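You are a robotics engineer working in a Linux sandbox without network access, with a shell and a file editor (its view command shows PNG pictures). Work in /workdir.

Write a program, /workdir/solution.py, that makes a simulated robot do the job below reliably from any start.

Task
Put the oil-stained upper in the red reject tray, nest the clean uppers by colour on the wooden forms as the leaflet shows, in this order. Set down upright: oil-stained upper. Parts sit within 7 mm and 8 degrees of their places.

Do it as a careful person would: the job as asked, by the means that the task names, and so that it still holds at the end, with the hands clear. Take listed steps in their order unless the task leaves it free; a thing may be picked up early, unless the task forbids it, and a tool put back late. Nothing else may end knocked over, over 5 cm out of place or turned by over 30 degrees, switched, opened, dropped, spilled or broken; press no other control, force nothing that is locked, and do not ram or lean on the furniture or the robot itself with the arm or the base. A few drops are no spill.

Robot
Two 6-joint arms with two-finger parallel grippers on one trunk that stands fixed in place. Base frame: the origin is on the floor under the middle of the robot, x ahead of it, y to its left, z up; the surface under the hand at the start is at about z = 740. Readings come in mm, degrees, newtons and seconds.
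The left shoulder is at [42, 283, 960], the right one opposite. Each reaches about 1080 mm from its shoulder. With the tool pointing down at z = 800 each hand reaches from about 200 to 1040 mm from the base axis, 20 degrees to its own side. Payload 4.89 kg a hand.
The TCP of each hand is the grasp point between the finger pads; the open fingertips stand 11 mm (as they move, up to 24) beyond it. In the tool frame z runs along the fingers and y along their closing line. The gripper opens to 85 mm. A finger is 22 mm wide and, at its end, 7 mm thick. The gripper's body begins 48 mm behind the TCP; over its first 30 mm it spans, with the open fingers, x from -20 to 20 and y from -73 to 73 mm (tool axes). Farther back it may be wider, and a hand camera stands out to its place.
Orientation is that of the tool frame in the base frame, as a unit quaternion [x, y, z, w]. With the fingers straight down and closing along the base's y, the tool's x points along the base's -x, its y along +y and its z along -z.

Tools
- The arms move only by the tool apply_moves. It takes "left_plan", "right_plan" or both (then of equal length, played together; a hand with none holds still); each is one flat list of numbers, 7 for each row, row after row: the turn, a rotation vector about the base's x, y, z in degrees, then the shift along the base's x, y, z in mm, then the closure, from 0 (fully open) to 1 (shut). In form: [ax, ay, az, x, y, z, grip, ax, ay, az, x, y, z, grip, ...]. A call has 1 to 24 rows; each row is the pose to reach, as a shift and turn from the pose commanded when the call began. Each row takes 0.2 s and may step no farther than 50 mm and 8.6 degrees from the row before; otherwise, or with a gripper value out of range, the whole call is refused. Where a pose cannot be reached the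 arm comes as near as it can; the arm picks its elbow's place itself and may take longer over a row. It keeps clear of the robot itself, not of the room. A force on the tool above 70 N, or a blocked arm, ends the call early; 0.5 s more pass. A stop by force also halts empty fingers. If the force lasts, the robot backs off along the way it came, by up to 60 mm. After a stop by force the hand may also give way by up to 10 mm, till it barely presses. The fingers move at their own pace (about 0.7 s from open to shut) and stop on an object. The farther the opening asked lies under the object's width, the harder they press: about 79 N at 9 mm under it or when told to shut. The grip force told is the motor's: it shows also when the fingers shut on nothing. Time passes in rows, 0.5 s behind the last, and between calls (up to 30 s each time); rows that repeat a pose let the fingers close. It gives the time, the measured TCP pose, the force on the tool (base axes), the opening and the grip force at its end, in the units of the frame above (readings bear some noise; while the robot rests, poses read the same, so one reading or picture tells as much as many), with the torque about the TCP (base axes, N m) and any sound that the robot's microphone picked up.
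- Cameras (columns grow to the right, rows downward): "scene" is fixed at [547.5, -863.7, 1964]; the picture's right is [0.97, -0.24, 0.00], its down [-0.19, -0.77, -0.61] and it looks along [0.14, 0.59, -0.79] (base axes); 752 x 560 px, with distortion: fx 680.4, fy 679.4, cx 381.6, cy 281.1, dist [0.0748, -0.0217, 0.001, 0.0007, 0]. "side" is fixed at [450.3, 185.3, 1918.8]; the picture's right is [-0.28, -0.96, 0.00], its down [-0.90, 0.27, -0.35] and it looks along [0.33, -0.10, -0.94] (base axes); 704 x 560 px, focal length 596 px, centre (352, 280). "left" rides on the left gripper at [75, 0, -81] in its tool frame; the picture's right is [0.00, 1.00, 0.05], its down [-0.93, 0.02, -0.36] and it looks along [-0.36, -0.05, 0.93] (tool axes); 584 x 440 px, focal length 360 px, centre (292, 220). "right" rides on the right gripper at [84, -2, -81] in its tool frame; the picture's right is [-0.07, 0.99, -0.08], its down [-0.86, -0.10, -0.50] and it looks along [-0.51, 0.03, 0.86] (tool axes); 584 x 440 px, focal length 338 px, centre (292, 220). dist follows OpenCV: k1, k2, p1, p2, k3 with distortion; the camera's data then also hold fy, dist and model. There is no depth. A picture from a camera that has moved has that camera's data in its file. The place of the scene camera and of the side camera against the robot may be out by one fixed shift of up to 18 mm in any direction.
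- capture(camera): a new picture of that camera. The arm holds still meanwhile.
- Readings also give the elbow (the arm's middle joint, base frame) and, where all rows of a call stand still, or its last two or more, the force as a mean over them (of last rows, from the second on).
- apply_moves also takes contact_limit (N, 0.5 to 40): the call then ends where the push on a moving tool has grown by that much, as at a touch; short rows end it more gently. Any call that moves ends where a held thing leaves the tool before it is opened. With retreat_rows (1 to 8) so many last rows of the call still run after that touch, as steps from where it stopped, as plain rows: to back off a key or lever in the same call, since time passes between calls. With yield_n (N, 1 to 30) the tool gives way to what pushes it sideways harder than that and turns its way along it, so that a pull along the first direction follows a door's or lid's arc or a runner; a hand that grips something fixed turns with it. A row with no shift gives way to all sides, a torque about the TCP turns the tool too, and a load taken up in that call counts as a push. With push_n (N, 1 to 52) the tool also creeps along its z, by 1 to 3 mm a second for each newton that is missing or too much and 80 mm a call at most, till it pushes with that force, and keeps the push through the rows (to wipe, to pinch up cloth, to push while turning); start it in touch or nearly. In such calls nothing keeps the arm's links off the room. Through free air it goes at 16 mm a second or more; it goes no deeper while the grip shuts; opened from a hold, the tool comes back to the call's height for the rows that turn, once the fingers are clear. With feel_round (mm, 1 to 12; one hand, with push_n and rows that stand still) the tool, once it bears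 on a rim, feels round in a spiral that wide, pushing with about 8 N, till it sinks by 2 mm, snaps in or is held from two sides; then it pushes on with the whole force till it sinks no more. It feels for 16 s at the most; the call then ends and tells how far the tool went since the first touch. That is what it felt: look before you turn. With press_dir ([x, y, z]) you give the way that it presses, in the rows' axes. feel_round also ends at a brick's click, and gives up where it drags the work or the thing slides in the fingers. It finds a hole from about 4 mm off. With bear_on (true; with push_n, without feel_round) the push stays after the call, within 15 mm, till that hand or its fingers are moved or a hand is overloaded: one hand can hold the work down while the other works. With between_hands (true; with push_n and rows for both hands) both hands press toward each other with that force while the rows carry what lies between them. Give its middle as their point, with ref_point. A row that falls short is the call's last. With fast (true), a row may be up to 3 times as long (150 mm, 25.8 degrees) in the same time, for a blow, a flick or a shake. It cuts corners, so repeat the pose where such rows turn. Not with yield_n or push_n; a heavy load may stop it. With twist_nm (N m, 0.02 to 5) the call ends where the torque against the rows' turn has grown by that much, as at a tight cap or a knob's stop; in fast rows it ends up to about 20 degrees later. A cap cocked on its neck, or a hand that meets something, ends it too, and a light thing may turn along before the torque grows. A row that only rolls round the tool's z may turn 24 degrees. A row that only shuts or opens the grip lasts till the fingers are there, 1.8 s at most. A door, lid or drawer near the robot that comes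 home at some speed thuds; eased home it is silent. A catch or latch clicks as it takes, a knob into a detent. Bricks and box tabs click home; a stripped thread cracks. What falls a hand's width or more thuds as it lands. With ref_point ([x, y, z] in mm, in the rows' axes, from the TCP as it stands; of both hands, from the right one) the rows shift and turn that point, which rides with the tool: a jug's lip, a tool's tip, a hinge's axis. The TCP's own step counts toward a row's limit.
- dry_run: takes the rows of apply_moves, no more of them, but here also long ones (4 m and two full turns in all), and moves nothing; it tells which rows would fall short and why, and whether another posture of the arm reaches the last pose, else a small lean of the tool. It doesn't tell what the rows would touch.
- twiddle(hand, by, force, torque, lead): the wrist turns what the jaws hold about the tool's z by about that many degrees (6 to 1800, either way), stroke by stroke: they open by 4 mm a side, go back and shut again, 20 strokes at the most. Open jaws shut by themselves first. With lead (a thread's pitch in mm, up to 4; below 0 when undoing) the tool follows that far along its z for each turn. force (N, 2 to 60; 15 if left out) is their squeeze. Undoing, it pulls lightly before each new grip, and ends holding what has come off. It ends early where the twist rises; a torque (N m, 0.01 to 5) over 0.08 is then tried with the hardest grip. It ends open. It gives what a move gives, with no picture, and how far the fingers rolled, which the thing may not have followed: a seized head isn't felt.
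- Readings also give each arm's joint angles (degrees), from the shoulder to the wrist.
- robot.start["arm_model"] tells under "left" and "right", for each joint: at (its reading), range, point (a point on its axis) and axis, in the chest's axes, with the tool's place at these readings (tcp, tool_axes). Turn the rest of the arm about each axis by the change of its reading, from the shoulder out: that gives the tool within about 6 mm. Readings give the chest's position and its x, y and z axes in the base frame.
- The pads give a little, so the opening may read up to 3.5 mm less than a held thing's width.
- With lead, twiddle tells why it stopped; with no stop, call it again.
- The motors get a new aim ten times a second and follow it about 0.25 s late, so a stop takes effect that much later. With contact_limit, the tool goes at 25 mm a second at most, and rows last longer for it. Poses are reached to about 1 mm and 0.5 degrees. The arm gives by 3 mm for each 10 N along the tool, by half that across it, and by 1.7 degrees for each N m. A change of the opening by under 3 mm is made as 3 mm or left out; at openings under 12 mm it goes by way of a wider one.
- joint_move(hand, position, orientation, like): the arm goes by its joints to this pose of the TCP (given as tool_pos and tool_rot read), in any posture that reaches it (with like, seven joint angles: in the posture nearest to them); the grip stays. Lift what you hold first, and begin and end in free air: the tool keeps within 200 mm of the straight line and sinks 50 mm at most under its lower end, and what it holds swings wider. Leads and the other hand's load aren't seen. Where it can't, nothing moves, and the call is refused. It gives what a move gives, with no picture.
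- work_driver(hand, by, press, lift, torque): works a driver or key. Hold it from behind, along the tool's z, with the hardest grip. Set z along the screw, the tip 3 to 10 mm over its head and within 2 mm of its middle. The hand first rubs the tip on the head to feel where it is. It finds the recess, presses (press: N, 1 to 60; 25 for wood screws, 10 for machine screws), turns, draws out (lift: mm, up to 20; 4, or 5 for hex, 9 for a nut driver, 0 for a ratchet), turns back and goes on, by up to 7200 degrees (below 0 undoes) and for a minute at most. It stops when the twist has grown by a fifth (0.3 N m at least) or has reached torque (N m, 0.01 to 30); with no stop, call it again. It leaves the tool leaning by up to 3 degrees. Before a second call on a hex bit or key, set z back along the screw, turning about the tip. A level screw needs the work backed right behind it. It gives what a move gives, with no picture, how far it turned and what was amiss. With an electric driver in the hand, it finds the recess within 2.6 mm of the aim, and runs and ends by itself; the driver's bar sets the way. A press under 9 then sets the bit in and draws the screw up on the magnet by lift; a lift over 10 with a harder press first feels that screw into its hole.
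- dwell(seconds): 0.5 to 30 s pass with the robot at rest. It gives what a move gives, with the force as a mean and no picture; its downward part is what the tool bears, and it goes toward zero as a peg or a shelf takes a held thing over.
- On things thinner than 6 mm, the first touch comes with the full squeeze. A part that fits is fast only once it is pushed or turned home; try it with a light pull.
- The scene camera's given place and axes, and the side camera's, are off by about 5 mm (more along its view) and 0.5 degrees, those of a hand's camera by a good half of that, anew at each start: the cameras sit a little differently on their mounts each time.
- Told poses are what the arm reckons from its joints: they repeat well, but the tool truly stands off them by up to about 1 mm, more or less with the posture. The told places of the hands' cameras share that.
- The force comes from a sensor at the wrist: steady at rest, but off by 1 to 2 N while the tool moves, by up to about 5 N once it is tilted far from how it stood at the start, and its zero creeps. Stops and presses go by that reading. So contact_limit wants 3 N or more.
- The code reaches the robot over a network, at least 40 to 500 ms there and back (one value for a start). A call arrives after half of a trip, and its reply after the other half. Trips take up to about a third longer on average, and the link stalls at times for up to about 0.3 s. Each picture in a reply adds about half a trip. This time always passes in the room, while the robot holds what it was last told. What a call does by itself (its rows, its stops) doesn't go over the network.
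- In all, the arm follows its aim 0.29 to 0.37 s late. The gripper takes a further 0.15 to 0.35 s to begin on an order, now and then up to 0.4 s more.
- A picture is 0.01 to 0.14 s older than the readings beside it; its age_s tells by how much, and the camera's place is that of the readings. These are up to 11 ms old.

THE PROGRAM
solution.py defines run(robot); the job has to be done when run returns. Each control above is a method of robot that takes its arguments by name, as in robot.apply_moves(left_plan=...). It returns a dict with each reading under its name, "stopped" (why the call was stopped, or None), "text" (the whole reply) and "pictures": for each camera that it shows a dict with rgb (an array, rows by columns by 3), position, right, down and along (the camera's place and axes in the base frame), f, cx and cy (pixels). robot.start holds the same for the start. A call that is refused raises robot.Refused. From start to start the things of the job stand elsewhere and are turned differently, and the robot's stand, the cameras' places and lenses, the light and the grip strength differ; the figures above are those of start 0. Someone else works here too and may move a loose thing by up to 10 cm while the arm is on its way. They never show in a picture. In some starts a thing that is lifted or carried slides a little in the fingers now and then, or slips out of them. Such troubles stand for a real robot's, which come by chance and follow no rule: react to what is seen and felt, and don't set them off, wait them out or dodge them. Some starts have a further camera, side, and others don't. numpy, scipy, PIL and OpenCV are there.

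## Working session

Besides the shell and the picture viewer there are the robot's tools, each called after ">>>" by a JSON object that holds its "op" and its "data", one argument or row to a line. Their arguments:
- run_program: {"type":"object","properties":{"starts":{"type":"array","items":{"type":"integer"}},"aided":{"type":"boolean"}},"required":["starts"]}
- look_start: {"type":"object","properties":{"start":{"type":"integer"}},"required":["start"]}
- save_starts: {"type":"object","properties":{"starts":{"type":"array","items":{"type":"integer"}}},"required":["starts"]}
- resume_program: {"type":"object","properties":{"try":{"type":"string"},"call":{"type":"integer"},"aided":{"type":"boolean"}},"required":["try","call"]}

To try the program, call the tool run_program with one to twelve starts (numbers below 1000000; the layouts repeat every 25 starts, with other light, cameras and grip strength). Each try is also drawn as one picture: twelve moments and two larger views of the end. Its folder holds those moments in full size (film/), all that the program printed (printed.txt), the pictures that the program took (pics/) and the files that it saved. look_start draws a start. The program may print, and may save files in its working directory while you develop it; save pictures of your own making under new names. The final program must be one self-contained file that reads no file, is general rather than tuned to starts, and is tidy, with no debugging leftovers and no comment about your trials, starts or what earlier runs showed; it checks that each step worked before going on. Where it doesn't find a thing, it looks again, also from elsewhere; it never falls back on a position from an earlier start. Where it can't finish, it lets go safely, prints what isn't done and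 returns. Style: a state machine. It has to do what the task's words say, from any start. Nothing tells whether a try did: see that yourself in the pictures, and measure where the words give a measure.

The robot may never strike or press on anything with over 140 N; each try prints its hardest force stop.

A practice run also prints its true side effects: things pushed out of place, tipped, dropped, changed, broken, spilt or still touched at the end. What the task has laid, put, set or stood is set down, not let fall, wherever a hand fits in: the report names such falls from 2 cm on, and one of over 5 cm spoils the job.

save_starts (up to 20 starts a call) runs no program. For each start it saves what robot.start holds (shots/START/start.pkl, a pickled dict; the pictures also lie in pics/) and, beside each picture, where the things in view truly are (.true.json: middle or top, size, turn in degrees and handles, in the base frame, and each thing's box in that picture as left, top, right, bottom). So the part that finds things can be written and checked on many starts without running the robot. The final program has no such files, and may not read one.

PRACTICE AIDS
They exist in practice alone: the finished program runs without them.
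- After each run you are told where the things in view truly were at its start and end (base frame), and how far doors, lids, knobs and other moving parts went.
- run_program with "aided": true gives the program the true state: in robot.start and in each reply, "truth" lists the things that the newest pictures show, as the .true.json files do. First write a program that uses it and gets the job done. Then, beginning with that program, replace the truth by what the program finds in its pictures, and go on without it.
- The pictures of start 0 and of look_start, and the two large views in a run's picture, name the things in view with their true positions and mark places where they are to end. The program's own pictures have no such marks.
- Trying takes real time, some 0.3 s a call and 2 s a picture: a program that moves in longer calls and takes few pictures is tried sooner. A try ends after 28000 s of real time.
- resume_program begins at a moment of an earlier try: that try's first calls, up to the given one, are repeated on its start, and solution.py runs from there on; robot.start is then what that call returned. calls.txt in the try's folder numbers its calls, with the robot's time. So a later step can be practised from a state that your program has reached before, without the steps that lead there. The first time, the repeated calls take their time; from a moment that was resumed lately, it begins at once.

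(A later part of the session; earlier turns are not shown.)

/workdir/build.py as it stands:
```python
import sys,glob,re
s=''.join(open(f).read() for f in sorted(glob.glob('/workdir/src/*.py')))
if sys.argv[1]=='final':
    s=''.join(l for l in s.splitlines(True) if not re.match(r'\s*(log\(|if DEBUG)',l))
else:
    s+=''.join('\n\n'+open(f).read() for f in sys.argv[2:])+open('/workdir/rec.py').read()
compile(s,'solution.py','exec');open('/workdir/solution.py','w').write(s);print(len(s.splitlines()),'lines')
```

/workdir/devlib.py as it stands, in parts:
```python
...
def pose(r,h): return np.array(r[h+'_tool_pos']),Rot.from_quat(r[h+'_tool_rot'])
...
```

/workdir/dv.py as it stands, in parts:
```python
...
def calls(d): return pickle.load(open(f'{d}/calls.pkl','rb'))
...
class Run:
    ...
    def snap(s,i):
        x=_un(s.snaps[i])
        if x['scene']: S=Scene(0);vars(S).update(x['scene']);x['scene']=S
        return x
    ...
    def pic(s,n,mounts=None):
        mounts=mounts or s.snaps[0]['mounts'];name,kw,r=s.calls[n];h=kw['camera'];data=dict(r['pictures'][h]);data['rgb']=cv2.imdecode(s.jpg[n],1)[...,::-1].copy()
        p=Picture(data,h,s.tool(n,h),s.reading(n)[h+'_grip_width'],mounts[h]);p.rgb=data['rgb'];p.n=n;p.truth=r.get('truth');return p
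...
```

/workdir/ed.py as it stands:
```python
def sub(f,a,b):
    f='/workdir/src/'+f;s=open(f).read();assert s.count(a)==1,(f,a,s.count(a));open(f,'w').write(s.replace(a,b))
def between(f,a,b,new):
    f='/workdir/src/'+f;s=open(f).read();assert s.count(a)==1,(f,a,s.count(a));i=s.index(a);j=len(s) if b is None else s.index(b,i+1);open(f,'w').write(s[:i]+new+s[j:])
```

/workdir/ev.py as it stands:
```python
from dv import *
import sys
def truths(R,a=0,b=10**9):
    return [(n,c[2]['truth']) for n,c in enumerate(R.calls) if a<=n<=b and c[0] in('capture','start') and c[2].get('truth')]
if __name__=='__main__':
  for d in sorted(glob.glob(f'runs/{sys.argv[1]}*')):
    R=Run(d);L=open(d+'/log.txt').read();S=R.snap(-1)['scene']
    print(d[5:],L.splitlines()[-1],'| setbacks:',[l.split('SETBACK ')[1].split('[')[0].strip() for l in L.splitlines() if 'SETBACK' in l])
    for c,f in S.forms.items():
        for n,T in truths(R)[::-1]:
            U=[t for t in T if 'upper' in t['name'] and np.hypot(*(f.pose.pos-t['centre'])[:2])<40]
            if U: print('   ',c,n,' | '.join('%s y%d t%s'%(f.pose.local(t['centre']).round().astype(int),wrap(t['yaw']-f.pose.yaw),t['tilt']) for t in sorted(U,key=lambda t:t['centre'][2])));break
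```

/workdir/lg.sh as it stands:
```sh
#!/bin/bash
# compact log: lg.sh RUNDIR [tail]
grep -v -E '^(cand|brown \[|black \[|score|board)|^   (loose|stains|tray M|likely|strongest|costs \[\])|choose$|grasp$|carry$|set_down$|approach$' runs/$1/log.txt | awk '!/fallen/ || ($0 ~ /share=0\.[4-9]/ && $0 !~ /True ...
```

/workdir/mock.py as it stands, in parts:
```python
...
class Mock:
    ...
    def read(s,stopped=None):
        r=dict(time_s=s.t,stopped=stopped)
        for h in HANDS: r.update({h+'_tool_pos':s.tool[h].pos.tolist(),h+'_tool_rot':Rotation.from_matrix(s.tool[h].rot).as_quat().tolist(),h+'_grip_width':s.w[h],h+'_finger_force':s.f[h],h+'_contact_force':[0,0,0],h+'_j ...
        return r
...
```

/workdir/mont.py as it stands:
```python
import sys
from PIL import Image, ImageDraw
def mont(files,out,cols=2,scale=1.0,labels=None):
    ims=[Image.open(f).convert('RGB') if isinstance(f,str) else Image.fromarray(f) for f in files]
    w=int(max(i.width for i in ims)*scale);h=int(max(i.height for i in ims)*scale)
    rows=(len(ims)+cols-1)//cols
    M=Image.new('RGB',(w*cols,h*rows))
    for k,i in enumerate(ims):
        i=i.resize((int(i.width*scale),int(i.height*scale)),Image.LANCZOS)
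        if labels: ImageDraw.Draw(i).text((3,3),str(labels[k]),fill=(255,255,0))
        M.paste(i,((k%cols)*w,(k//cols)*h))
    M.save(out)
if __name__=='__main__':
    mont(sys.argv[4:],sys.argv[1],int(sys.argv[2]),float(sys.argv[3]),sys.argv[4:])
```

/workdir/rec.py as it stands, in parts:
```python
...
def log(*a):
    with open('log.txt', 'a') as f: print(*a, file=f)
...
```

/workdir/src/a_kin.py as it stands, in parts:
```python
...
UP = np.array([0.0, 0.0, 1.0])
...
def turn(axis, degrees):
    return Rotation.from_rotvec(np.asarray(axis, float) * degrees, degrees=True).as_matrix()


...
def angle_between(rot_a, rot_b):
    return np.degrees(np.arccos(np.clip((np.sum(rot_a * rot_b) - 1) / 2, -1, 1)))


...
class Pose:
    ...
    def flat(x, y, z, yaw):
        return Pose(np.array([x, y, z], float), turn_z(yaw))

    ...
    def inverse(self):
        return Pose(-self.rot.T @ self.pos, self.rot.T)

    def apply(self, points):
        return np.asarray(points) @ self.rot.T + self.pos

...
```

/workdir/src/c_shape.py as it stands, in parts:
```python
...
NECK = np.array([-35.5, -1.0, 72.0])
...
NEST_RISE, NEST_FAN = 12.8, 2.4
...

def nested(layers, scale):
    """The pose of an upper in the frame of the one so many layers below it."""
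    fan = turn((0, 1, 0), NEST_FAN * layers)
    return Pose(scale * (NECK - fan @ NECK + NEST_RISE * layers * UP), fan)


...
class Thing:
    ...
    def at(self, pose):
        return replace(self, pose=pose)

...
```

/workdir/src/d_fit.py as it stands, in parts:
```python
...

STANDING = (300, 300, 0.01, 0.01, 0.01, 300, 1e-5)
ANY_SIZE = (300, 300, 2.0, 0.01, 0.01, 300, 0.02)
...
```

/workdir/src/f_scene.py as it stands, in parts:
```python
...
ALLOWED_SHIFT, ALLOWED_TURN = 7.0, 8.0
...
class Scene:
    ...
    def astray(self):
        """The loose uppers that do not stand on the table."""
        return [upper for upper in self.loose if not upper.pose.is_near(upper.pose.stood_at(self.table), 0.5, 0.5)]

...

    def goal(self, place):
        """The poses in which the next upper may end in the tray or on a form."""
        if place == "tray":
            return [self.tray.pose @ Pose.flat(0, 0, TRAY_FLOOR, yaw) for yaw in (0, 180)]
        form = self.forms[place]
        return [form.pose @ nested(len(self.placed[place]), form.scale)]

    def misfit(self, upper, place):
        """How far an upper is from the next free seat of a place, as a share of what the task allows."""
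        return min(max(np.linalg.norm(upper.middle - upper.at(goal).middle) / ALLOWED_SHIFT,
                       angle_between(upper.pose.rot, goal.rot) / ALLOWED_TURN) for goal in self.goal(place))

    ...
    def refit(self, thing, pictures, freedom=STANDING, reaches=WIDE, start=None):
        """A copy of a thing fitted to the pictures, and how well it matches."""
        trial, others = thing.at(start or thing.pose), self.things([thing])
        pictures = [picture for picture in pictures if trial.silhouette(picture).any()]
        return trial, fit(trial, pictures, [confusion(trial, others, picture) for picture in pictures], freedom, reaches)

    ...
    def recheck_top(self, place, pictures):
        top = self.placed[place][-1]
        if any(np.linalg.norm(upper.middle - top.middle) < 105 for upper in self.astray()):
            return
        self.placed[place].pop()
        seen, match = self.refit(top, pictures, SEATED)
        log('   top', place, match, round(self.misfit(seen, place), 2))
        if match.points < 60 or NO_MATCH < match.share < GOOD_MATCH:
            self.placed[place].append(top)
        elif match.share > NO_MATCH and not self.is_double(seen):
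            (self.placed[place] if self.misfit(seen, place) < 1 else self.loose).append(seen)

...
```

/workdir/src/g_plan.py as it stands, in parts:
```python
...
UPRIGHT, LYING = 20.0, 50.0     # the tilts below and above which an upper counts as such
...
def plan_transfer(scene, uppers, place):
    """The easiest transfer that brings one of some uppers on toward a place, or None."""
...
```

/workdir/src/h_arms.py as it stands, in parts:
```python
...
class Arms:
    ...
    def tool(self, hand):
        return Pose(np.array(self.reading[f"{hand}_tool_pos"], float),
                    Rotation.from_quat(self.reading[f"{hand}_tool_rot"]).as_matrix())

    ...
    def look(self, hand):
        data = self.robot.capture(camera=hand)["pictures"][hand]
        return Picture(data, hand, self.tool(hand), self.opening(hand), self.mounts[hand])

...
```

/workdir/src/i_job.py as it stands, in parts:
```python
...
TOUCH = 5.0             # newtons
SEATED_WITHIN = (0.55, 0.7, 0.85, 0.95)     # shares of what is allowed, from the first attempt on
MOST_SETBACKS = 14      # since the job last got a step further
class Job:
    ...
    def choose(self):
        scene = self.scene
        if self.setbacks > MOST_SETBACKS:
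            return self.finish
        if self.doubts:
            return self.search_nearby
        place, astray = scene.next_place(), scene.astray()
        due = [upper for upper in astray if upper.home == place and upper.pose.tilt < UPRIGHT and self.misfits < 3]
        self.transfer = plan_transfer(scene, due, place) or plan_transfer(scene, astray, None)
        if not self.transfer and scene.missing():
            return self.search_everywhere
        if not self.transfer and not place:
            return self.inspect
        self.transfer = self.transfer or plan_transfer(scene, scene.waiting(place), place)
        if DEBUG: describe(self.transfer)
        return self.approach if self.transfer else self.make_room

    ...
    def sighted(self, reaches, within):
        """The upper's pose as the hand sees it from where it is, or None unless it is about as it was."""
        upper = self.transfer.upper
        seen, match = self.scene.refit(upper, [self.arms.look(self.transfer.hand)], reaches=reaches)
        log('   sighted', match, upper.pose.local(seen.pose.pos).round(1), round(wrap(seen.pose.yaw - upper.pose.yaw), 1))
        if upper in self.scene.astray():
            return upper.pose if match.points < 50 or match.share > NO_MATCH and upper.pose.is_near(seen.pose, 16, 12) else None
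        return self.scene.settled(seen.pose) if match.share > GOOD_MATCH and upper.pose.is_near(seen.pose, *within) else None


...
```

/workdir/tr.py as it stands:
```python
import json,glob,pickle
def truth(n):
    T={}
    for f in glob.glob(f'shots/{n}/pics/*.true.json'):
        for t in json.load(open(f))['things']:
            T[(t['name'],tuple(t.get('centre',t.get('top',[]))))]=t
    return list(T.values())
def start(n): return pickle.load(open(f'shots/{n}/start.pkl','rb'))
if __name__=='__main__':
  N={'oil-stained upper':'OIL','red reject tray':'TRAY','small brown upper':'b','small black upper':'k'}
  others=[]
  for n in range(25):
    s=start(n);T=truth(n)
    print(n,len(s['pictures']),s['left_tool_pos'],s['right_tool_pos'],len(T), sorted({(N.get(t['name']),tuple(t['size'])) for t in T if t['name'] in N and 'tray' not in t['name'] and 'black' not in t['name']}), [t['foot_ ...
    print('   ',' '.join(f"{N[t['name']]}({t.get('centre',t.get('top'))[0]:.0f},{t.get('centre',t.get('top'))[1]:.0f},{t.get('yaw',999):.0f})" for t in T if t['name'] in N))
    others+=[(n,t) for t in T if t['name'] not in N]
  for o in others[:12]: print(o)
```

```bash
cd /workdir && cat > w.py <<'E'
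# accuracy of the approach sighting against truth for different priors
from ev import *
import re
res={}
for d in sorted(glob.glob('runs/024*')):
    R=Run(d);L=open(d+'/log.txt').read()
    for m in re.finditer(r'#(\d+) grasp',L):
        n=int(m.group(1))
        k=max(i for i,s in enumerate(R.snaps) if s['n']<=n);s=R.snap(k);S=s['scene']
        if s['state']=='verify' and s['transfer']['place']:
            u=[x for x in S.loose if np.allclose(x.pose.pos,s['transfer']['upper'].pose.pos)][0]
        p=R.pic(n)
        u=min(S.loose,key=lambda u:np.linalg.norm(u.neck+55*UP-p.tool.pos))
        if u in S.astray() or not p.truth: continue
        T=[t for t in p.truth if 'upper' in t['name'] and np.hypot(*(u.pose.pos-t['centre'])[:2])<15]
        if not T: continue
        t=T[0];tp=Pose.flat(*t['centre'][:2],S.table,t['yaw'])
        def err(q): e=tp.inverse()@q; return [*(e.apply(NECK)-NECK)[:2],e.yaw]
        res.setdefault('survey',[]).append(err(u.pose))
        for name,fr in (('free',STANDING),('2',(2,2,.01,.01,.01,1.5,1e-5)),('1',(1,1,.01,.01,.01,.7,1e-5)),('.5',(.5,.5,.01,.01,.01,.35,1e-5))):
            seen,mt=S.refit(u,[p],fr);res.setdefault(name,[]).append(err(seen.pose))
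for k,v in res.items():
    v=np.array(v);print(k,len(v),'mean',v.mean(0),'sd',v.std(0),'max',np.abs(v).max(0))
E
python w.py
```

```text
survey 132 mean [-0.43 -0.18 -0.04] sd [1.03 0.86 0.4 ] max [3.96 2.55 1.53]
free 132 mean [-0.4  -0.31 -0.02] sd [1.15 0.76 0.46] max [4.82 2.44 2.3 ]
2 132 mean [-0.36 -0.31 -0.  ] sd [1.02 0.75 0.39] max [2.99 2.41 1.41]
1 132 mean [-0.36 -0.3  -0.01] sd [0.94 0.74 0.35] max [2.95 2.32 1.07]
.5 132 mean [-0.4  -0.27 -0.02] sd [0.91 0.72 0.37] max [2.82 2.01 1.09]
```

```bash
cd /workdir && python - <<'E'
from ed import *
sub('d_fit.py','''STANDING = (300''','''UNMOVED = (1.0, 1.0, 0.01, 0.01, 0.01, 0.7, 1e-5)
STANDING = (300''')
sub('i_job.py','[self.arms.look(self.transfer.hand)], reaches=reaches)','[self.arms.look(self.transfer.hand)], UNMOVED, reaches)')
sub('c_shape.py','''def nested(layers, scale):
    """The pose of an upper in the frame of the one so many layers below it."""
    fan = turn((0, 1, 0), NEST_FAN * layers)
    return Pose(scale * (NECK - fan @ NECK + NEST_RISE * layers * UP), fan)''','''def nested(layers, scale, fan=NEST_FAN):
    """The pose of an upper in the frame of the one so many layers below it."""
    droop = turn((0, 1, 0), fan * layers)
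    return Pose(scale * (NECK - droop @ NECK + NEST_RISE * layers * UP), droop)''')
sub('f_scene.py','def goal(self, place):','def goal(self, place, fan=NEST_FAN):')
sub('f_scene.py','nested(len(self.placed[place]), form.scale)]','nested(len(self.placed[place]), form.scale, fan)]')
sub('f_scene.py','''        return min(max(np.linalg.norm(upper.middle - upper.at(goal).middle) / ALLOWED_SHIFT,
                       angle_between(upper.pose.rot, goal.rot) / ALLOWED_TURN) for goal in self.goal(place))''','''        goals = self.goal(place) + self.goal(place, 0.7 * NEST_FAN)
        return min(max(np.linalg.norm(upper.middle - upper.at(goal).middle) / ALLOWED_SHIFT,
                       angle_between(upper.pose.rot, goal.rot) / ALLOWED_TURN) for goal in goals)''')
sub('f_scene.py','''            (self.placed[place] if self.misfit(seen, place) < 1 else self.loose).append(seen)''','''            knocked = self.misfit(seen, place) > max(0.75, self.misfit(top, place) + 0.15)
            (self.loose if knocked else self.placed[place]).append(seen)''')
sub('i_job.py','''        due = [upper for upper in astray if upper.home == place and upper.pose.tilt < UPRIGHT and self.misfits < 3]
        self.transfer = plan_transfer(scene, due, place) or plan_transfer(scene, astray, None)''','''        askew = [upper for upper in astray if 0 < self.misfits < 3 and upper is self.transfer.upper]
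        self.transfer = plan_transfer(scene, askew, place) or plan_transfer(scene, astray, None)''')
E
grep -n "misfits" src/*.py
```

```text
src/i_job.py:28:        self.misfits = 0        # how often the next upper has been set down too far off
src/i_job.py:55:        askew = [upper for upper in astray if 0 < self.misfits < 3 and upper is self.transfer.upper]
src/i_job.py:96:                if upper in self.scene.astray() and self.misfits not in (1, 2):
src/i_job.py:161:        if scene.misfit(upper, place) > SEATED_WITHIN[min(self.misfits, 3)]:
src/i_job.py:162:            self.misfits += 1
src/i_job.py:166:        self.misfits = 0
```

```bash
cd /workdir && python - <<'E'
from ed import *
sub('i_job.py','''        askew = [upper for upper in astray if 0 < self.misfits < 3 and upper is self.transfer.upper]
''','''        askew = [upper for upper in astray if upper in self.misfits[-1:] and len(self.misfits) < 3]
''')
sub('i_job.py','''        self.misfits = 0        # how often the next upper has been set down too far off
''','''        self.misfits = []       # the uppers that were set down too far off the next seat, one for each time
''')
sub('i_job.py','self.misfits not in (1, 2):','not self.transfer.place:')
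sub('i_job.py','''SEATED_WITHIN[min(self.misfits, 3)]:
            self.misfits += 1''','''SEATED_WITHIN[min(len(self.misfits), 3)]:
            self.misfits.append(upper)''')
sub('i_job.py','''        self.misfits = 0
''','''        self.misfits = []
''')
sub('i_job.py','(0.55, 0.7, 0.85, 0.95)','(0.55, 0.7, 0.85, 1.0) ')
E
python build.py dev xdrop.py
```

```text
1899 lines
```

>>> {"op": "run_program", "data": {
  "starts": [337,338,339,340,341,342,343],
  "aided": true
}}

```text
start 337: the program ran to its end; ended at 1225 s after 535 calls; force stops 0; side effects: none; picture: runs/026_start337/film.png
truly, at the start (base frame, mm): oil-stained upper middle [570.0, 273.0, 797.0], turned -167.0 degrees; red reject tray top [785.0, -518.0, 749.0], turned 88.0 degrees; small brown upper middle [817.0, 188.0, 794.0], turned 21.0 degrees; small brown upper middle [730.0, -333.0, 794.0], turned 172.0 degrees; small brown upper middle [1017.0, -305.0, 794.0], turned -14.0 degrees; small brown upper middle [524.0, -132.0, 794.0], turned -32.0 degrees; small brown upper middle [580.0, 125.0, 794.0], turned -143.0 degrees; small black upper middle [795.0, 350.0, 794.0], turned 21.0 degrees; small black upper middle [608.0, 468.0, 794.0], turned 111.0 degrees; small black upper middle [864.0, -175.0, 794.0], turned 175.0 degrees; small black upper middle [898.0, 505.0, 794.0], turned -96.0 degrees
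truly, at the end (base frame, mm): oil-stained upper middle [783.0, -518.0, 801.0], turned 179.0 degrees; red reject tray top [785.0, -518.0, 749.0], turned 88.0 degrees; small brown upper middle [791.0, 55.0, 805.0], turned 12.0 degrees; small brown upper middle [789.0, 53.0, 840.0], turned 11.0 degrees; small brown upper middle [789.0, 53.0, 852.0], turned 10.0 degrees; small brown upper middle [789.0, 54.0, 828.0], turned 11.0 degrees; small brown upper middle [790.0, 54.0, 817.0], turned 11.0 degrees; small black upper middle [818.0, -59.0, 805.0], turned 11.0 degrees; small black upper middle [817.0, -60.0, 817.0], turned 11.0 degrees; small black upper middle [816.0, -61.0, 828.0], turned 10.0 degrees; small black upper middle [816.0, -61.0, 840.0], turned 9.0 degrees
truly, parts that move: light switch rocker turns from -7 (shut) to 7 (open) degrees: 7 at the start, 7 to 7 on the way, 7 at the end
An upper slipped out of the fingers.
An upper slipped out of the fingers.
An upper slipped out of the fingers.
An upper slipped out of the fingers.
An upper slipped out of the fingers.
The upper sits off its place.
An upper slipped out of the fingers.
An upper slipped out of the fingers.
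An upper slipped out of the fingers.
Done: the oil-stained upper stands in the reject tray and the clean uppers are nested by colour.

start 338: the program crashed; ended at 1123 s after 582 calls; force stops 0; side effects: none; picture: runs/026_start338/film.png
truly, at the start (base frame, mm): oil-stained upper middle [931.0, -412.0, 796.0], turned -180.0 degrees; red reject tray top [715.0, -566.0, 751.0], turned 97.0 degrees; small brown upper middle [609.0, -432.0, 797.0], turned 170.0 degrees; small brown upper middle [615.0, 387.0, 797.0], turned 60.0 degrees; small brown upper middle [796.0, -292.0, 797.0], turned -1.0 degrees; small brown upper middle [619.0, -219.0, 797.0], turned 83.0 degrees; small brown upper middle [894.0, 384.0, 797.0], turned -63.0 degrees; small black upper middle [543.0, 225.0, 797.0], turned 160.0 degrees; small black upper middle [802.0, 84.0, 797.0], turned 10.0 degrees; small black upper middle [920.0, 238.0, 797.0], turned 179.0 degrees; small black upper middle [603.0, 3.0, 797.0], turned -110.0 degrees; red reject tray middle [715.0, -566.0, 761.0], turned -83.0 degrees; orange t-shirt middle [686.0, -801.0, 791.0], its own corners (two of the hem, then the upper outer ends) [[682.0, -707.0, 751.0], [705.0, -812.0, 749.0], [561.0, -716.0, 759.0], [748.0, -735.0, 748.0]], the middle of its top edge [650.0, -910.0, 752.0], 12% lying open
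truly, at the end (base frame, mm): oil-stained upper middle [714.0, -563.0, 800.0], turned 12.0 degrees; small brown upper middle [609.0, -432.0, 797.0], turned 170.0 degrees; small brown upper middle [614.0, 386.0, 797.0], turned 60.0 degrees; small brown upper middle [796.0, -294.0, 797.0], turned 1.0 degrees; small brown upper middle [786.0, -43.0, 809.0], turned -1.0 degrees; small brown upper middle [894.0, 384.0, 797.0], turned -63.0 degrees; small black upper middle [544.0, 223.0, 797.0], turned 161.0 degrees; small black upper middle [782.0, -159.0, 809.0], turned -2.0 degrees; small black upper middle [920.0, 238.0, 797.0], turned 179.0 degrees; small black upper middle [480.0, 445.0, 777.0], turned 123.0 degrees
truly, parts that move: light switch rocker turns from -7 (shut) to 7 (open) degrees: 7 at the start, 7 to 7 on the way, 7 at the end
An upper slipped out of the fingers.
An upper is nowhere to be seen.
An upper is nowhere to be seen.
An upper is nowhere to be seen.
An upper is nowhere to be seen.
An upper is nowhere to be seen.
An upper is nowhere to be seen.
No hand can get at the next upper.
The upper sits off its place.
An upper slipped out of the fingers.
An upper slipped out of the fingers.
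An upper slipped out of the fingers.
An upper slipped out of the fingers.
The fingers did not get the upper.
The fingers did not get the upper.
The upper met something above its place.
The upper is not seen where it was set down.
solution.py:824: RuntimeWarning: invalid value encountered in divide
  return total / (2 * len(self.views))
Traceback (most recent call last):
  File "solution.py", line 1895, in run
    try: _run(REC)
         ~~~~^^^^^
  File "solution.py", line 1826, in run
    Job(robot).run()
    ~~~~~~~~~~~~~~^^
  File "solution.py", line 1542, in run
    state = state()
  File "solution.py", line 1684, in search_nearby
    self.scene.refresh(self.look_at(self.nearest_hand(spot), spot, yaws), cells_around(spot, 240))
    ~~~~~~~~~~~~~~~~~~^^^^^^^^^^^^^^^^^^^^^^^^^^^^^^^^^^^^^^^^^^^^^^^^^^^^^^^^^^^^^^^^^^^^^^^^^^^^
  File "solution.py", line 972, in refresh
    self.find_missing(pictures, region)
    ~~~~~~~~~~~~~~~~~^^^^^^^^^^^^^^^^^^
  File "solution.py", line 1020, in find_missing
    self.loose += self.find_fallen(kind, pictures, region)
                  ~~~~~~~~~~~~~~~~^^^^^^^^^^^^^^^^^^^^^^^^
  File "solution.py", line 1036, in find_fallen
    log('   fallen', kind, match, round(gain), seen.middle.round(), round(seen.pose.yaw), round(seen.pose.tilt), self.is_double(seen))
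                                  ~~~~~^^^^^^
ValueError: cannot convert float NaN to integer

start 339: the program ran to its end; ended at 503 s after 279 calls; force stops 0; side effects: none; picture: runs/026_start339/film.png
truly, at the start (base frame, mm): oil-stained upper middle [1004.0, 311.0, 796.0], turned -155.0 degrees; red reject tray top [531.0, -459.0, 749.0], turned 87.0 degrees; small brown upper middle [506.0, 115.0, 795.0], turned -101.0 degrees; small brown upper middle [620.0, 526.0, 795.0], turned 88.0 degrees; small brown upper middle [834.0, -377.0, 795.0], turned 16.0 degrees; small brown upper middle [800.0, 169.0, 795.0], turned -20.0 degrees; small brown upper middle [1049.0, 471.0, 795.0], turned 140.0 degrees; small black upper middle [785.0, -244.0, 795.0], turned 161.0 degrees; small black upper middle [605.0, -314.0, 795.0], turned 159.0 degrees; small black upper middle [542.0, -95.0, 795.0], turned 25.0 degrees; small black upper middle [754.0, 353.0, 795.0], turned -41.0 degrees; red reject tray middle [531.0, -459.0, 759.0], turned -93.0 degrees
truly, at the end (base frame, mm): oil-stained upper middle [525.0, -460.0, 800.0], turned -10.0 degrees; red reject tray top [531.0, -459.0, 749.0], turned 87.0 degrees; small brown upper middle [506.0, 115.0, 795.0], turned -101.0 degrees; small brown upper middle [620.0, 526.0, 795.0], turned 88.0 degrees; small brown upper middle [834.0, -377.0, 795.0], turned 16.0 degrees; small brown upper middle [800.0, 169.0, 795.0], turned -20.0 degrees; small brown upper middle [1049.0, 471.0, 795.0], turned 140.0 degrees; small black upper middle [785.0, -244.0, 795.0], turned 161.0 degrees; small black upper middle [605.0, -314.0, 795.0], turned 159.0 degrees; small black upper middle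 [542.0, -95.0, 795.0], turned 25.0 degrees; small black upper middle [749.0, 356.0, 795.0], turned -41.0 degrees; orange t-shirt middle [591.0, -696.0, 788.0], its own corners (two of the hem, then the upper outer ends) [[602.0, -602.0, 748.0], [608.0, -710.0, 746.0], [481.0, -592.0, 757.0], [663.0, -641.0, 746.0]], the middle of its top edge [538.0, -798.0, 749.0], 12% lying open; red reject tray middle [531.0, -459.0, 759.0], turned -93.0 degrees
truly, parts that move: light switch rocker turns from -7 (shut) to 7 (open) degrees: 7 at the start, 7 to 7 on the way, 7 at the end
An upper slipped out of the fingers.
The upper could not be brought to its place.
An upper slipped out of the fingers.
The upper is not where it was.
The upper could not be brought to its place.
An upper slipped out of the fingers.
The upper could not be brought to its place.
An upper slipped out of the fingers.
The upper could not be brought to its place.
An upper slipped out of the fingers.
The upper could not be brought to its place.
An upper slipped out of the fingers.
The upper could not be brought to its place.
An upper slipped out of the fingers.
The upper sits off its place.
Not done: the oil-stained upper is not in its place in the reject tray.
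Not done: 4 of the 4 clean black uppers are not nested on their form.
Not done: 5 of the 5 clean brown uppers are not nested on their form.

start 340: the program ran to its end; ended at 1908 s after 890 calls; force stops 0; side effects: nest brown on the floor; picture: runs/026_start340/film.png
truly, at the start (base frame, mm): oil-stained upper middle [883.0, -46.0, 795.0], turned -5.0 degrees; red reject tray top [639.0, -679.0, 750.0], turned 69.0 degrees; small brown upper middle [643.0, 33.0, 797.0], turned 31.0 degrees; small brown upper middle [582.0, -239.0, 797.0], turned -81.0 degrees; small brown upper middle [857.0, -511.0, 797.0], turned 176.0 degrees; small brown upper middle [981.0, 85.0, 797.0], turned -11.0 degrees; small brown upper middle [774.0, 136.0, 797.0], turned -178.0 degrees; small black upper middle [833.0, 246.0, 797.0], turned -5.0 degrees; small black upper middle [529.0, -409.0, 797.0], turned 148.0 degrees; small black upper middle [1053.0, 218.0, 797.0], turned -43.0 degrees; small black upper middle [790.0, -390.0, 797.0], turned 171.0 degrees
truly, at the end (base frame, mm): oil-stained upper middle [703.0, -516.0, 795.0], turned 3.0 degrees; red reject tray top [639.0, -680.0, 750.0], turned 69.0 degrees; small brown upper middle [245.0, -280.0, 36.0], turned -61.0 degrees; small brown upper middle [505.0, -319.0, 797.0], turned 38.0 degrees; small brown upper middle [829.0, -155.0, 808.0], turned -13.0 degrees; small brown upper middle [981.0, 85.0, 797.0], turned -11.0 degrees; small brown upper middle [774.0, 136.0, 797.0], turned -178.0 degrees; small black upper middle [833.0, 246.0, 797.0], turned -5.0 degrees; small black upper middle [800.0, -270.0, 808.0], turned -13.0 degrees; small black upper middle [1053.0,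 218.0, 797.0], turned -43.0 degrees; small black upper middle [798.0, -270.0, 820.0], turned -13.0 degrees; red reject tray middle [639.0, -680.0, 760.0], turned -111.0 degrees; orange t-shirt middle [583.0, -878.0, 790.0], its own corners (two of the hem, then the upper outer ends) [[597.0, -785.0, 750.0], [599.0, -893.0, 748.0], [476.0, -770.0, 758.0], [657.0, -825.0, 747.0]], the middle of its top edge [526.0, -978.0, 751.0], 12% lying open
An upper slipped out of the fingers.
An upper slipped out of the fingers.
The upper could not be brought to its place.
The upper could not be brought to its place.
An upper slipped out of the fingers.
An upper slipped out of the fingers.
An upper slipped out of the fingers.
An upper is nowhere to be seen.
An upper is nowhere to be seen.
An upper is nowhere to be seen.
An upper is nowhere to be seen.
An upper is nowhere to be seen.
An upper is nowhere to be seen.
An upper is nowhere to be seen.
An upper is nowhere to be seen.
An upper is nowhere to be seen.
An upper is nowhere to be seen.
An upper is nowhere to be seen.
An upper is nowhere to be seen.
An upper is nowhere to be seen.
Not done: the oil-stained upper is not in its place in the reject tray.
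Not done: 2 of the 4 clean black uppers are not nested on their form.
Not done: 4 of the 5 clean brown uppers are not nested on their form.

start 341: the program ran to its end; ended at 1640 s after 757 calls; force stops 0; side effects: work shirt was pushed out of place; picture: runs/026_start341/film.png
truly, at the start (base frame, mm): oil-stained upper middle [655.0, 592.0, 795.0], turned 122.0 degrees; red reject tray top [734.0, -387.0, 747.0], turned 82.0 degrees; small brown upper middle [595.0, 182.0, 794.0], turned -129.0 degrees; small brown upper middle [915.0, 600.0, 794.0], turned -179.0 degrees; small brown upper middle [621.0, 374.0, 794.0], turned 5.0 degrees; small brown upper middle [861.0, 428.0, 794.0], turned -14.0 degrees; small brown upper middle [895.0, -226.0, 794.0], turned -10.0 degrees; small black upper middle [826.0, -124.0, 794.0], turned -160.0 degrees; small black upper middle [787.0, 281.0, 794.0], turned -178.0 degrees; small black upper middle [613.0, -197.0, 794.0], turned 61.0 degrees; small black upper middle [582.0, -26.0, 794.0], turned 125.0 degrees; red reject tray middle [734.0, -387.0, 758.0], turned -98.0 degrees
truly, at the end (base frame, mm): oil-stained upper middle [734.0, -387.0, 799.0], turned 176.0 degrees; red reject tray top [734.0, -387.0, 747.0], turned 82.0 degrees; small brown upper middle [792.0, 153.0, 817.0], turned 0.0 degrees; small brown upper middle [791.0, 153.0, 829.0], turned 0.0 degrees; small brown upper middle [793.0, 152.0, 805.0], turned -2.0 degrees; small brown upper middle [790.0, 153.0, 841.0], turned 0.0 degrees; small brown upper middle [790.0, 153.0, 853.0], turned -1.0 degrees; small black upper middle [794.0, 35.0, 842.0], turned 0.0 degrees; small black upper middle [795.0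, 35.0, 829.0], turned 1.0 degrees; small black upper middle [795.0, 36.0, 817.0], turned 2.0 degrees; small black upper middle [797.0, 36.0, 805.0], turned 3.0 degrees
truly, parts that move: light switch rocker turns from -7 (shut) to 7 (open) degrees: 7 at the start, 7 to 7 on the way, 7 at the end
An upper slipped out of the fingers.
An upper slipped out of the fingers.
An upper slipped out of the fingers.
The upper is not where it was.
An upper slipped out of the fingers.
An upper slipped out of the fingers.
An upper slipped out of the fingers.
An upper slipped out of the fingers.
An upper slipped out of the fingers.
An upper slipped out of the fingers.
An upper slipped out of the fingers.
Done: the oil-stained upper stands in the reject tray and the clean uppers are nested by colour.

start 342: the program ran to its end; ended at 1848 s after 817 calls; force stops 0; side effects: none; picture: runs/026_start342/film.png
truly, at the start (base frame, mm): oil-stained upper middle [571.0, 355.0, 783.0], turned -147.0 degrees; red reject tray top [770.0, -533.0, 738.0], turned 85.0 degrees; small brown upper middle [916.0, -280.0, 786.0], turned -176.0 degrees; small brown upper middle [700.0, -359.0, 786.0], turned -5.0 degrees; small brown upper middle [656.0, -190.0, 786.0], turned -14.0 degrees; small brown upper middle [976.0, 289.0, 786.0], turned -90.0 degrees; small brown upper middle [915.0, 427.0, 786.0], turned 166.0 degrees; small black upper middle [649.0, 10.0, 786.0], turned -171.0 degrees; small black upper middle [893.0, 120.0, 786.0], turned -41.0 degrees; small black upper middle [762.0, 259.0, 786.0], turned -31.0 degrees; small black upper middle [985.0, -436.0, 786.0], turned -19.0 degrees
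truly, at the end (base frame, mm): oil-stained upper middle [773.0, -536.0, 786.0], turned 177.0 degrees; red reject tray top [769.0, -538.0, 738.0], turned 84.0 degrees; small brown upper middle [867.0, -24.0, 847.0], turned -3.0 degrees; small brown upper middle [868.0, -24.0, 810.0], turned -4.0 degrees; small brown upper middle [869.0, -24.0, 798.0], turned -3.0 degrees; small brown upper middle [867.0, -25.0, 822.0], turned -5.0 degrees; small brown upper middle [866.0, -24.0, 835.0], turned -2.0 degrees; small black upper middle [866.0, -147.0, 798.0], turned -3.0 degrees; small black upper middle [864.0, -147.0, 823.0], turned -4.0 degrees; small black upper middle [865.0, -147.0, 811.0], turned -4.0 degrees; small black upper middle [864.0, -147.0, 837.0], turned -4.0 degrees
An upper slipped out of the fingers.
The upper is not seen where it was set down.
The upper sits off its place.
An upper slipped out of the fingers.
The upper could not be brought to its place.
The upper is not seen where it was set down.
An upper slipped out of the fingers.
An upper slipped out of the fingers.
An upper slipped out of the fingers.
An upper slipped out of the fingers.
An upper slipped out of the fingers.
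An upper slipped out of the fingers.
An upper slipped out of the fingers.
An upper slipped out of the fingers.
Done: the oil-stained upper stands in the reject tray and the clean uppers are nested by colour.

start 343: the program ran to its end; ended at 960 s after 513 calls; force stops 0; side effects: none; picture: runs/026_start343/film.png
truly, at the start (base frame, mm): oil-stained upper middle [524.0, -524.0, 783.0], turned -26.0 degrees; red reject tray top [653.0, -690.0, 736.0], turned 75.0 degrees; small brown upper middle [689.0, 172.0, 782.0], turned 11.0 degrees; small brown upper middle [499.0, -197.0, 782.0], turned -49.0 degrees; small brown upper middle [669.0, 319.0, 782.0], turned -153.0 degrees; small brown upper middle [877.0, 140.0, 782.0], turned 9.0 degrees; small brown upper middle [779.0, 1.0, 782.0], turned 4.0 degrees; small black upper middle [790.0, -380.0, 782.0], turned 168.0 degrees; small black upper middle [989.0, 295.0, 782.0], turned 17.0 degrees; small black upper middle [593.0, -5.0, 782.0], turned 65.0 degrees; small black upper middle [821.0, -537.0, 782.0], turned 5.0 degrees
truly, at the end (base frame, mm): oil-stained upper middle [653.0, -686.0, 787.0], turned -8.0 degrees; red reject tray top [653.0, -690.0, 736.0], turned 75.0 degrees; small brown upper middle [689.0, 172.0, 782.0], turned 11.0 degrees; small brown upper middle [481.0, -160.0, 782.0], turned -16.0 degrees; small brown upper middle [669.0, 319.0, 782.0], turned -153.0 degrees; small brown upper middle [877.0, 140.0, 782.0], turned 9.0 degrees; small brown upper middle [785.0, -128.0, 793.0], turned -7.0 degrees; small black upper middle [767.0, -247.0, 793.0], turned -11.0 degrees; small black upper middle [989.0, 295.0, 782.0], turned 17.0 degrees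; small black upper middle [766.0, -246.0, 805.0], turned -11.0 degrees; small black upper middle [821.0, -537.0, 782.0], turned 5.0 degrees
The upper is not where it was.
An upper slipped out of the fingers.
The upper sits off its place.
The upper sits off its place.
An upper slipped out of the fingers.
An upper slipped out of the fingers.
An upper slipped out of the fingers.
An upper slipped out of the fingers.
An upper slipped out of the fingers.
An upper slipped out of the fingers.
An upper slipped out of the fingers.
An upper slipped out of the fingers.
An upper slipped out of the fingers.
An upper slipped out of the fingers.
An upper slipped out of the fingers.
An upper slipped out of the fingers.
The upper could not be brought to its place.
An upper slipped out of the fingers.
The upper could not be brought to its place.
An upper slipped out of the fingers.
The upper could not be brought to its place.
An upper slipped out of the fingers.
Not done: 2 of the 4 clean black uppers are not nested on their form.
Not done: 4 of the 5 clean brown uppers are not nested on their form.
```

```bash
cd /workdir && ./lg.sh 026_start338 300 | cut -c1-140 | grep -v -E 'fallen black 0.4|top ' | head -130
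```

```text
 0.0 #0 survey
 costs [1.3]
 plan tray [ 932. -412. 748.] -180 0 right 180 (15, 0, '') -> tray [ 715. -567. 752.] 7 0
 sighted 0.95/106 [-0.3 -0.2 0. ] 0.1
 sighted 0.96/113 [ 0.1 -0.4 0. ] 0.1
 width 48.7 40.0
 INJECT over form 90
 SETBACK An upper slipped out of the fingers [ 690. -185. 887.]
 73.3 #39 search_nearby
 fallen reject 0.46/109 2521 [ 664. -501. 903.] 160 36 False
 fallen reject 0.45/112 2379 [ 675. -496. 859.] 31 94 False
 fallen reject 0.42/121 -1106 [ 779. -151. 807.] 35 4 False
 fallen reject 0.42/144 -384 [784. -46. 795.] -42 6 False
 85.1 #47 search_everywhere
 SETBACK An upper is nowhere to be seen [ 666. -696. 876.]
 132.2 #77 search_nearby
 154.4 #85 search_everywhere
 SETBACK An upper is nowhere to be seen [ 714. -696. 768.]
 186.3 #107 search_nearby
 206.4 #115 search_everywhere
 SETBACK An upper is nowhere to be seen [ 714. -696. 768.]
 240.7 #137 search_nearby
 260.9 #145 search_everywhere
 SETBACK An upper is nowhere to be seen [ 666. -696. 876.]
 307.4 #175 search_nearby
 330.5 #183 search_everywhere
 SETBACK An upper is nowhere to be seen [ 666. -696. 876.]
 379.0 #213 search_nearby
 402.9 #221 search_everywhere
 fallen reject 0.42/100 -592 [ 781. -153. 816.] 33 6 False
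 SETBACK An upper is nowhere to be seen [ 714. -696. 768.]
 437.3 #243 search_nearby
 459.6 #251 search_everywhere
 fallen reject 0.93/90 -621 [605. -0. 807.] -98 4 False
 fallen reject 0.41/68 -461 [ 784. -151. 825.] 34 10 False
 493.1 #273 search_nearby
 no plan
 514.7 #281 make_room
 costs [1.3]
 SETBACK No hand can get at the next upper [604. 1. 801.]
 plan black [603. 4. 748.] -110 0 left 180 (0, 0, '') -> None [462. 60. 748.] 0 0
 sighted 0.98/122 [0.3 0. 0. ] 0.0
 sighted 0.94/123 [ 0.1 -0.2 0. ] 0.0
 width 49.9 53.8
 touch [ 0.5 -0.5 -0.2] [-0.4, -0.5, 1.4] 49.6
 545.7 #293 verify
 seen 0.95/239 [0.6 0.2 0.1] [-0. -0.5 -0.4]
 554.4 #297 search_nearby
 fallen reject 0.75/174 -131 [ 751. -188. 832.] 169 34 False
 fallen reject 0.41/153 37 [ 807. -209. 798.] -28 43 False
 fallen reject 0.44/86 -75 [ 793. -204. 770.] -78 128 False
 fallen reject 0.5/136 68 [ 807. -202. 806.] -13 39 False
 fallen reject 0.40/54 -1549 [ 785. -153. 793.] 15 16 False
 costs [3.6]
 plan tray [ 743. -162. 792.] 169 33 right -150 (-15, 0, '') -> None [510. -84. 748.] 90 0
 sighted 0.78/85 [ 1.5 -0.1 -0.6] 0.5
 sighted 0.81/76 [ 0.6 -0.1 -0.2] 0.5
 width 50.5 67.6
 slid 2.9
 touch [0.7 0.1 1.3] [-1.2, -0.2, 1.5] 49.3
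 596.6 #317 verify
 seen 0.96/220 [1.2 4.9 0.1] [ 0. 0.8 10.2]
 604.0 #321 search_nearby
 costs [1.3]
 plan tray [505. -83. 748.] 100 0 right 180 (0, 0, '') -> tray [ 714. -563. 752.] 6 0
 sighted 0.95/144 [-0.4 -0.3 0. ] 0.2
 sighted 0.96/130 [-0.2 -0.1 0. ] 0.3
 width 48.7 40.5
 629.6 #336 sight_tray
 tray under the load 0.98/70 [-0.2 -4. -0. ] [ 0. -0. 0.8]
 touch [0.4 0.2 0.3] [0.0, 0.2, 0.7] 48.4
 637.1 #340 verify
 seen 0.84/235 [1. 2.7 0.2] [ 1.1 -0.3 4. ]
 misfit 0.78
 SETBACK The upper sits off its place None
 costs [0.]
 plan tray [ 715. -560. 752.] 10 1 right 180 (0, 0, '') -> tray [ 715. -566. 752.] 7 0
 sighted 0.83/143 [-0.2 0. 0. ] -0.0
 sighted 0.92/129 [-0.9 -0.2 0. ] 0.1
 width 48.4 43.2
 661.6 #352 sight_tray
 tray under the load 0.98/69 [ 0.9 -0.5 -0. ] [ 0. -0. 0.2]
 touch [-0.3 0.1 0.5] [-0.4, -0.3, 1.5] 48.4
 668.6 #356 verify
 seen 0.83/236 [0.4 4.4 0.3] [ 1.1 -0.3 4.2]
 misfit 0.54
 costs [15.7 1.5 2. 1.9]
 plan black [802. 84. 748.] 10 0 left 180 (-15, 0, '') -> black [ 781. -161. 760.] -2 0
 sighted 0.99/147 [ 0.6 -0. 0. ] -0.1
 sighted 0.93/143 [0.2 0. 0. ] 0.0
 width 50.5 67.9
 #369 stopped: stopped in row 6 (left hand): the held thing left the tool; the commanded pose is now the measured one
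 SETBACK An upper slipped out of the fingers [693. 128. 897.]
 698.8 #371 search_nearby
 costs [15.7 2. 1.9 1.9]
 plan black [796. 92. 748.] 0 0 right 165 (0, 0, '') -> black [ 781. -161. 760.] -2 0
 sighted 0.97/113 [-0.2 -0.4 0. ] 0.3
 sighted 0.96/111 [ 0.3 -0.4 0. ] 0.2
 width 50.5 67.1
 touch [ 0.7 0.5 -0. ] [0.0, 0.4, 1.4] 50.5
 742.7 #390 verify
 seen 0.89/93 [-0.3 1.7 -0.5] [0.7 0.9 0.2]
 misfit 0.19
 costs [1.9 1.3 1.8 1.8 2. ]
 plan brown [ 619. -220. 748.] 82 0 right 180 (0, 0, '') -> brown [786. -44. 760.] -2 0
 sighted 0.97/138 [-0.2 -0.3 0. ] 0.2
 sighted 0.99/115 [0.2 0.1 0. ] 0.0
 width 49.9 54.5
 INJECT over form 125
 SETBACK An upper slipped out of the fingers [ 789. -183. 923.]
 767.5 #403 search_nearby
 fallen brown 0.78/257 2116 [ 791. -220. 840.] 34 60 False
 costs [4.3]
 plan brown [ 773. -181. 816.] 34 60 right -165 (0, 2, '') -> None [ 558. -180. 748.] 45 0
 sighted 0.98/94 [-0.1 -0.4 0.6] -0.1
 sighted 0.95/93 [-0.1 -0.4 0.7] -0.3
 width 50.5 67.8
 touch [0.4 0. 0.8] [0.0, 0.0, 1.5] 49.9
 811.1 #424 verify
 seen 0.96/229 [-0.4 1.1 0.3] [-0.2 0.4 0.6]
 818.6 #428 search_nearby
 costs [1.9 1.8 1.8 2. 1.4]
 plan brown [ 557. -179. 748.] 46 0 left 180 (0, 0, '') -> brown [786. -44. 760.] -2 0
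 sighted 0.99/160 [0.4 0.1 0. ] 0.0
 sighted 0.95/131 [-0.2 0.2 0. ] 0.0
 width 49.9 59.8
 #444 stopped: stopped in row 5 (left hand): the held thing left the tool; the commanded pose is now the measured one
 slid 92.1
 SETBACK An upper slipped out of the fingers [ 650. -124. 881.]
 860.0 #450 search_nearby
```

```bash
cd /workdir && ./lg.sh 026_start339 300 | cut -c1-140 | grep -v -E 'fallen \w+ 0.4|top ' | head -48
```

```text
 0.0 #0 survey
 costs [7.7]
 plan tray [1005. 310. 744.] -155 0 left 150 (45, 0, '') -> tray [ 530. -459. 748.] 177 0
 sighted 0.96/101 [-0.2 0.3 0. ] 0.0
 sighted 0.90/96 [ 0.8 -0.3 0. ] -0.1
 width 47.6 21.2
 #38 stopped: stopped in row 1 (left hand): the held thing left the tool; the commanded pose is now the measured one
 slid 88.3
 SETBACK An upper slipped out of the fingers [1016. 309. 817.]
 86.7 #45 search_nearby
 costs [7.7]
 plan tray [982. 311. 744.] -163 0 left 150 (45, 0, '') -> tray [ 530. -459. 748.] 177 0
 sighted 0.96/102 [-0.2 0.4 0. ] -0.0
 sighted 0.86/97 [ 0.6 -0.6 0. ] -0.1
 width 52.0 23.7
 #59 stopped: stopped in row 1 (left hand): the held thing left the tool; the commanded pose is now the measured one
 #60 stopped: stopped in row 1 (left hand): the held thing left the tool; the commanded pose is now the measured one
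 slid 28.3
 SETBACK The upper could not be brought to its place [ 530. -459. 748.]
 #61 stopped: stopped in row 1 (left hand): the held thing left the tool; the commanded pose is now the measured one
 slid 73.6
 SETBACK An upper slipped out of the fingers [1002. 305. 810.]
 116.2 #67 search_nearby
 124.7 #75 search_nearby
 costs [7.5]
 plan tray [966. 319. 744.] -179 0 left -30 (-45, 0, '') -> tray [ 530. -459. 748.] 177 0
 sighted 0.0/123 [ 0. 0. -0.] 0.0
 SETBACK The upper is not where it was [966. 319. 795.]
 151.6 #87 search_nearby
 costs [7.6]
 plan tray [916. 269. 744.] -179 0 left -30 (-45, 0, '') -> tray [ 530. -459. 748.] 177 0
 sighted 0.90/122 [-0.2 -0.3 0. ] -0.3
 sighted 0.92/81 [ 0.3 -0.3 0. ] -0.0
 width 52.7 22.9
 #102 stopped: stopped in row 1 (left hand): the held thing left the tool; the commanded pose is now the measured one
 slid 29.0
 SETBACK The upper could not be brought to its place [ 530. -459. 748.]
 #104 stopped: stopped in row 1 (left hand): the held thing left the tool; the commanded pose is now the measured one
 slid 74.5
 SETBACK An upper slipped out of the fingers [935. 259. 810.]
 193.0 #110 search_nearby
 203.1 #118 search_nearby
 costs [7.3]
 plan tray [901. 278. 744.] 167 0 left -30 (-45, 0, '') -> tray [ 530. -459. 748.] 177 0
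 sighted 0.88/124 [-0.5 -0.3 0. ] -0.3
 sighted 0.93/80 [ 0. -0.2 0. ] -0.1
 width 52.7 22.3
 #134 stopped: stopped in row 1 (left hand): the held thing left the tool; the commanded pose is now the measured one
```

```bash
cd /workdir && cat > cl.py <<'E'
from dv import *
import sys
R=Run(sys.argv[1]);h=sys.argv[2]
for n in range(int(sys.argv[3]),int(sys.argv[4])+1):
    name,kw,r=R.calls[n]
    if name=='capture': print(n,'capture',kw['camera']);continue
    pl=kw.get(h+'_plan');print(n,name[:5],pl and (len(pl)//7,round((1-pl[-1])*85.3,1)),np.round(r[h+'_tool_pos']),r[h+'_grip_width'],r[h+'_finger_force'],r[h+'_contact_force'],(r['stopped'] or '')[:70],[l for l in r['text'].splitlines() if 'sound' in l.lower() or 'heard' in l.lower()])
E
python cl.py 339 left 33 41; python cl.py 339 left 54 63; python cl.py 339 left 97 106; ./lg.sh 026_start339 300 | grep -E 'plan|width|slid|SETBACK' | tail -32 | cut -c1-110; grep -h -A12 'grasp$' runs/02[456]*/log.txt | grep width | awk '{print int($3/10)*10}' | sort -n | uniq -c
```

```text
33 capture left
34 apply (3, 85.3) [1041.  324.  819.] 85.3 0.0 [-0.6, -1.0, -1.1]  []
35 capture left
36 apply (3, 43.5) [1042.  324.  822.] 47.6 15.6 [-1.1, -0.4, 2.2]  []
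37 apply (3, 40.1) [1042.  324.  822.] 47.6 21.2 [-1.6, -0.4, 2.8]  []
38 apply (1, 40.1) [1042.  324.  836.] 40.5 0.1 [-1.3, -1.1, -1.5] stopped in row 1 (left hand): the held thing left the tool; the comman []
39 apply (1, 40.1) [1041.  324.  854.] 40.5 0.0 [-0.7, -0.7, -1.1]  []
40 apply (3, 33.0) [1041.  324.  854.] 33.3 0.1 [-1.0, -0.4, -1.3]  []
41 apply (3, 25.8) [1041.  324.  854.] 25.2 0.0 [-0.8, -0.8, -1.2]  []
54 apply (10, 85.3) [1020.  321.  875.] 85.3 0.0 [-0.3, -0.7, -0.9]  []
55 capture left
56 apply (3, 85.3) [1020.  320.  819.] 85.3 0.1 [-0.6, -0.4, -1.0]  []
57 capture left
58 apply (3, 43.5) [1020.  320.  820.] 52.0 23.7 [0.1, -1.2, 1.4]  []
59 apply (1, 43.5) [1020.  320.  837.] 40.8 3.5 [-0.8, -0.4, -1.9] stopped in row 1 (left hand): the held thing left the tool; the comman []
60 apply (3, 33.3) [1020.  320.  838.] 40.1 15.8 [-0.1, -0.6, 0.5] stopped in row 1 (left hand): the held thing left the tool; the comman []
61 apply (1, 33.3) [1020.  320.  856.] 29.6 0.9 [-0.6, -0.8, -2.0] stopped in row 1 (left hand): the held thing left the tool; the comman []
62 apply (3, 22.1) [1020.  320.  856.] 22.1 0.0 [-0.9, -0.8, -1.9]  []
63 apply (3, 14.6) [1020.  320.  856.] 15.0 0.0 [-1.1, -0.9, -1.9]  []
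97 apply (10, 85.3) [955. 269. 876.] 85.3 0.1 [0.0, -0.2, -1.6]  []
98 capture left
99 apply (3, 85.3) [956. 268. 820.] 85.3 0.2 [0.5, 0.1, -1.2]  []
100 capture left
101 apply (3, 43.5) [956. 268. 820.] 52.7 22.9 [1.0, 0.1, -0.2]  []
102 apply (1, 43.5) [956. 268. 837.] 41.1 3.5 [0.2, 0.1, -2.5] stopped in row 1 (left hand): the held thing left the tool; the comman []
103 apply (3, 33.6) [956. 268. 838.] 40.5 15.2 [-0.1, 0.0, 0.6]  []
104 apply (1, 33.6) [956. 268. 855.] 33.3 1.4 [0.5, -0.1, -2.0] stopped in row 1 (left hand): the held thing left the tool; the comman []
105 apply (3, 25.8) [956. 268. 855.] 25.8 0.0 [0.4, -0.1, -1.9]  []
106 apply (3, 18.3) [956. 268. 855.] 18.0 0.0 [0.7, -0.2, -1.9]  []
 slid 29.0
 SETBACK The upper could not be brought to its place [ 530. -459. 748.]
 slid 74.5
 SETBACK An upper slipped out of the fingers [935. 259. 810.]
 plan tray [901. 278. 744.] 167 0 left -30 (-45, 0, '') -> tray [ 530. -459. 748.] 177 0
 width 52.7 22.3
 slid 27.6
 SETBACK The upper could not be brought to its place [ 530. -459. 748.]
 slid 76.9
 SETBACK An upper slipped out of the fingers [916. 263. 810.]
 plan tray [893. 286. 744.] 157 0 left -30 (-45, 0, '') -> tray [ 530. -459. 748.] 177 0
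 width 52.0 21.8
 slid 30.0
 SETBACK The upper could not be brought to its place [ 530. -459. 748.]
 slid 72.9
 SETBACK An upper slipped out of the fingers [907. 269. 808.]
 plan tray [883. 299. 744.] 145 0 left -30 (-45, 0, '') -> tray [ 530. -459. 748.] 177 0
 width 52.7 22.3
 slid 30.0
 SETBACK The upper could not be brought to its place [ 530. -459. 748.]
 slid 74.5
 SETBACK An upper slipped out of the fingers [893. 279. 811.]
 plan tray [875. 312. 744.] 135 0 left -30 (-45, 0, '') -> tray [ 530. -459. 748.] 177 0
 width 53.0 22.8
 slid 30.7
 SETBACK The upper could not be brought to its place [ 530. -459. 748.]
 slid 74.5
 SETBACK An upper slipped out of the fingers [880. 292. 811.]
 plan tray [870. 329. 744.] 124 0 left 150 (-30, 0, '') -> tray [ 530. -459. 748.] -3 0
 width 52.7 23.2
 slid 8.8
 SETBACK The upper sits off its place None
      2 0
     89 20
    108 30
     63 40
     50 50
     17 60
      5 70
     16 80
      8 90
```

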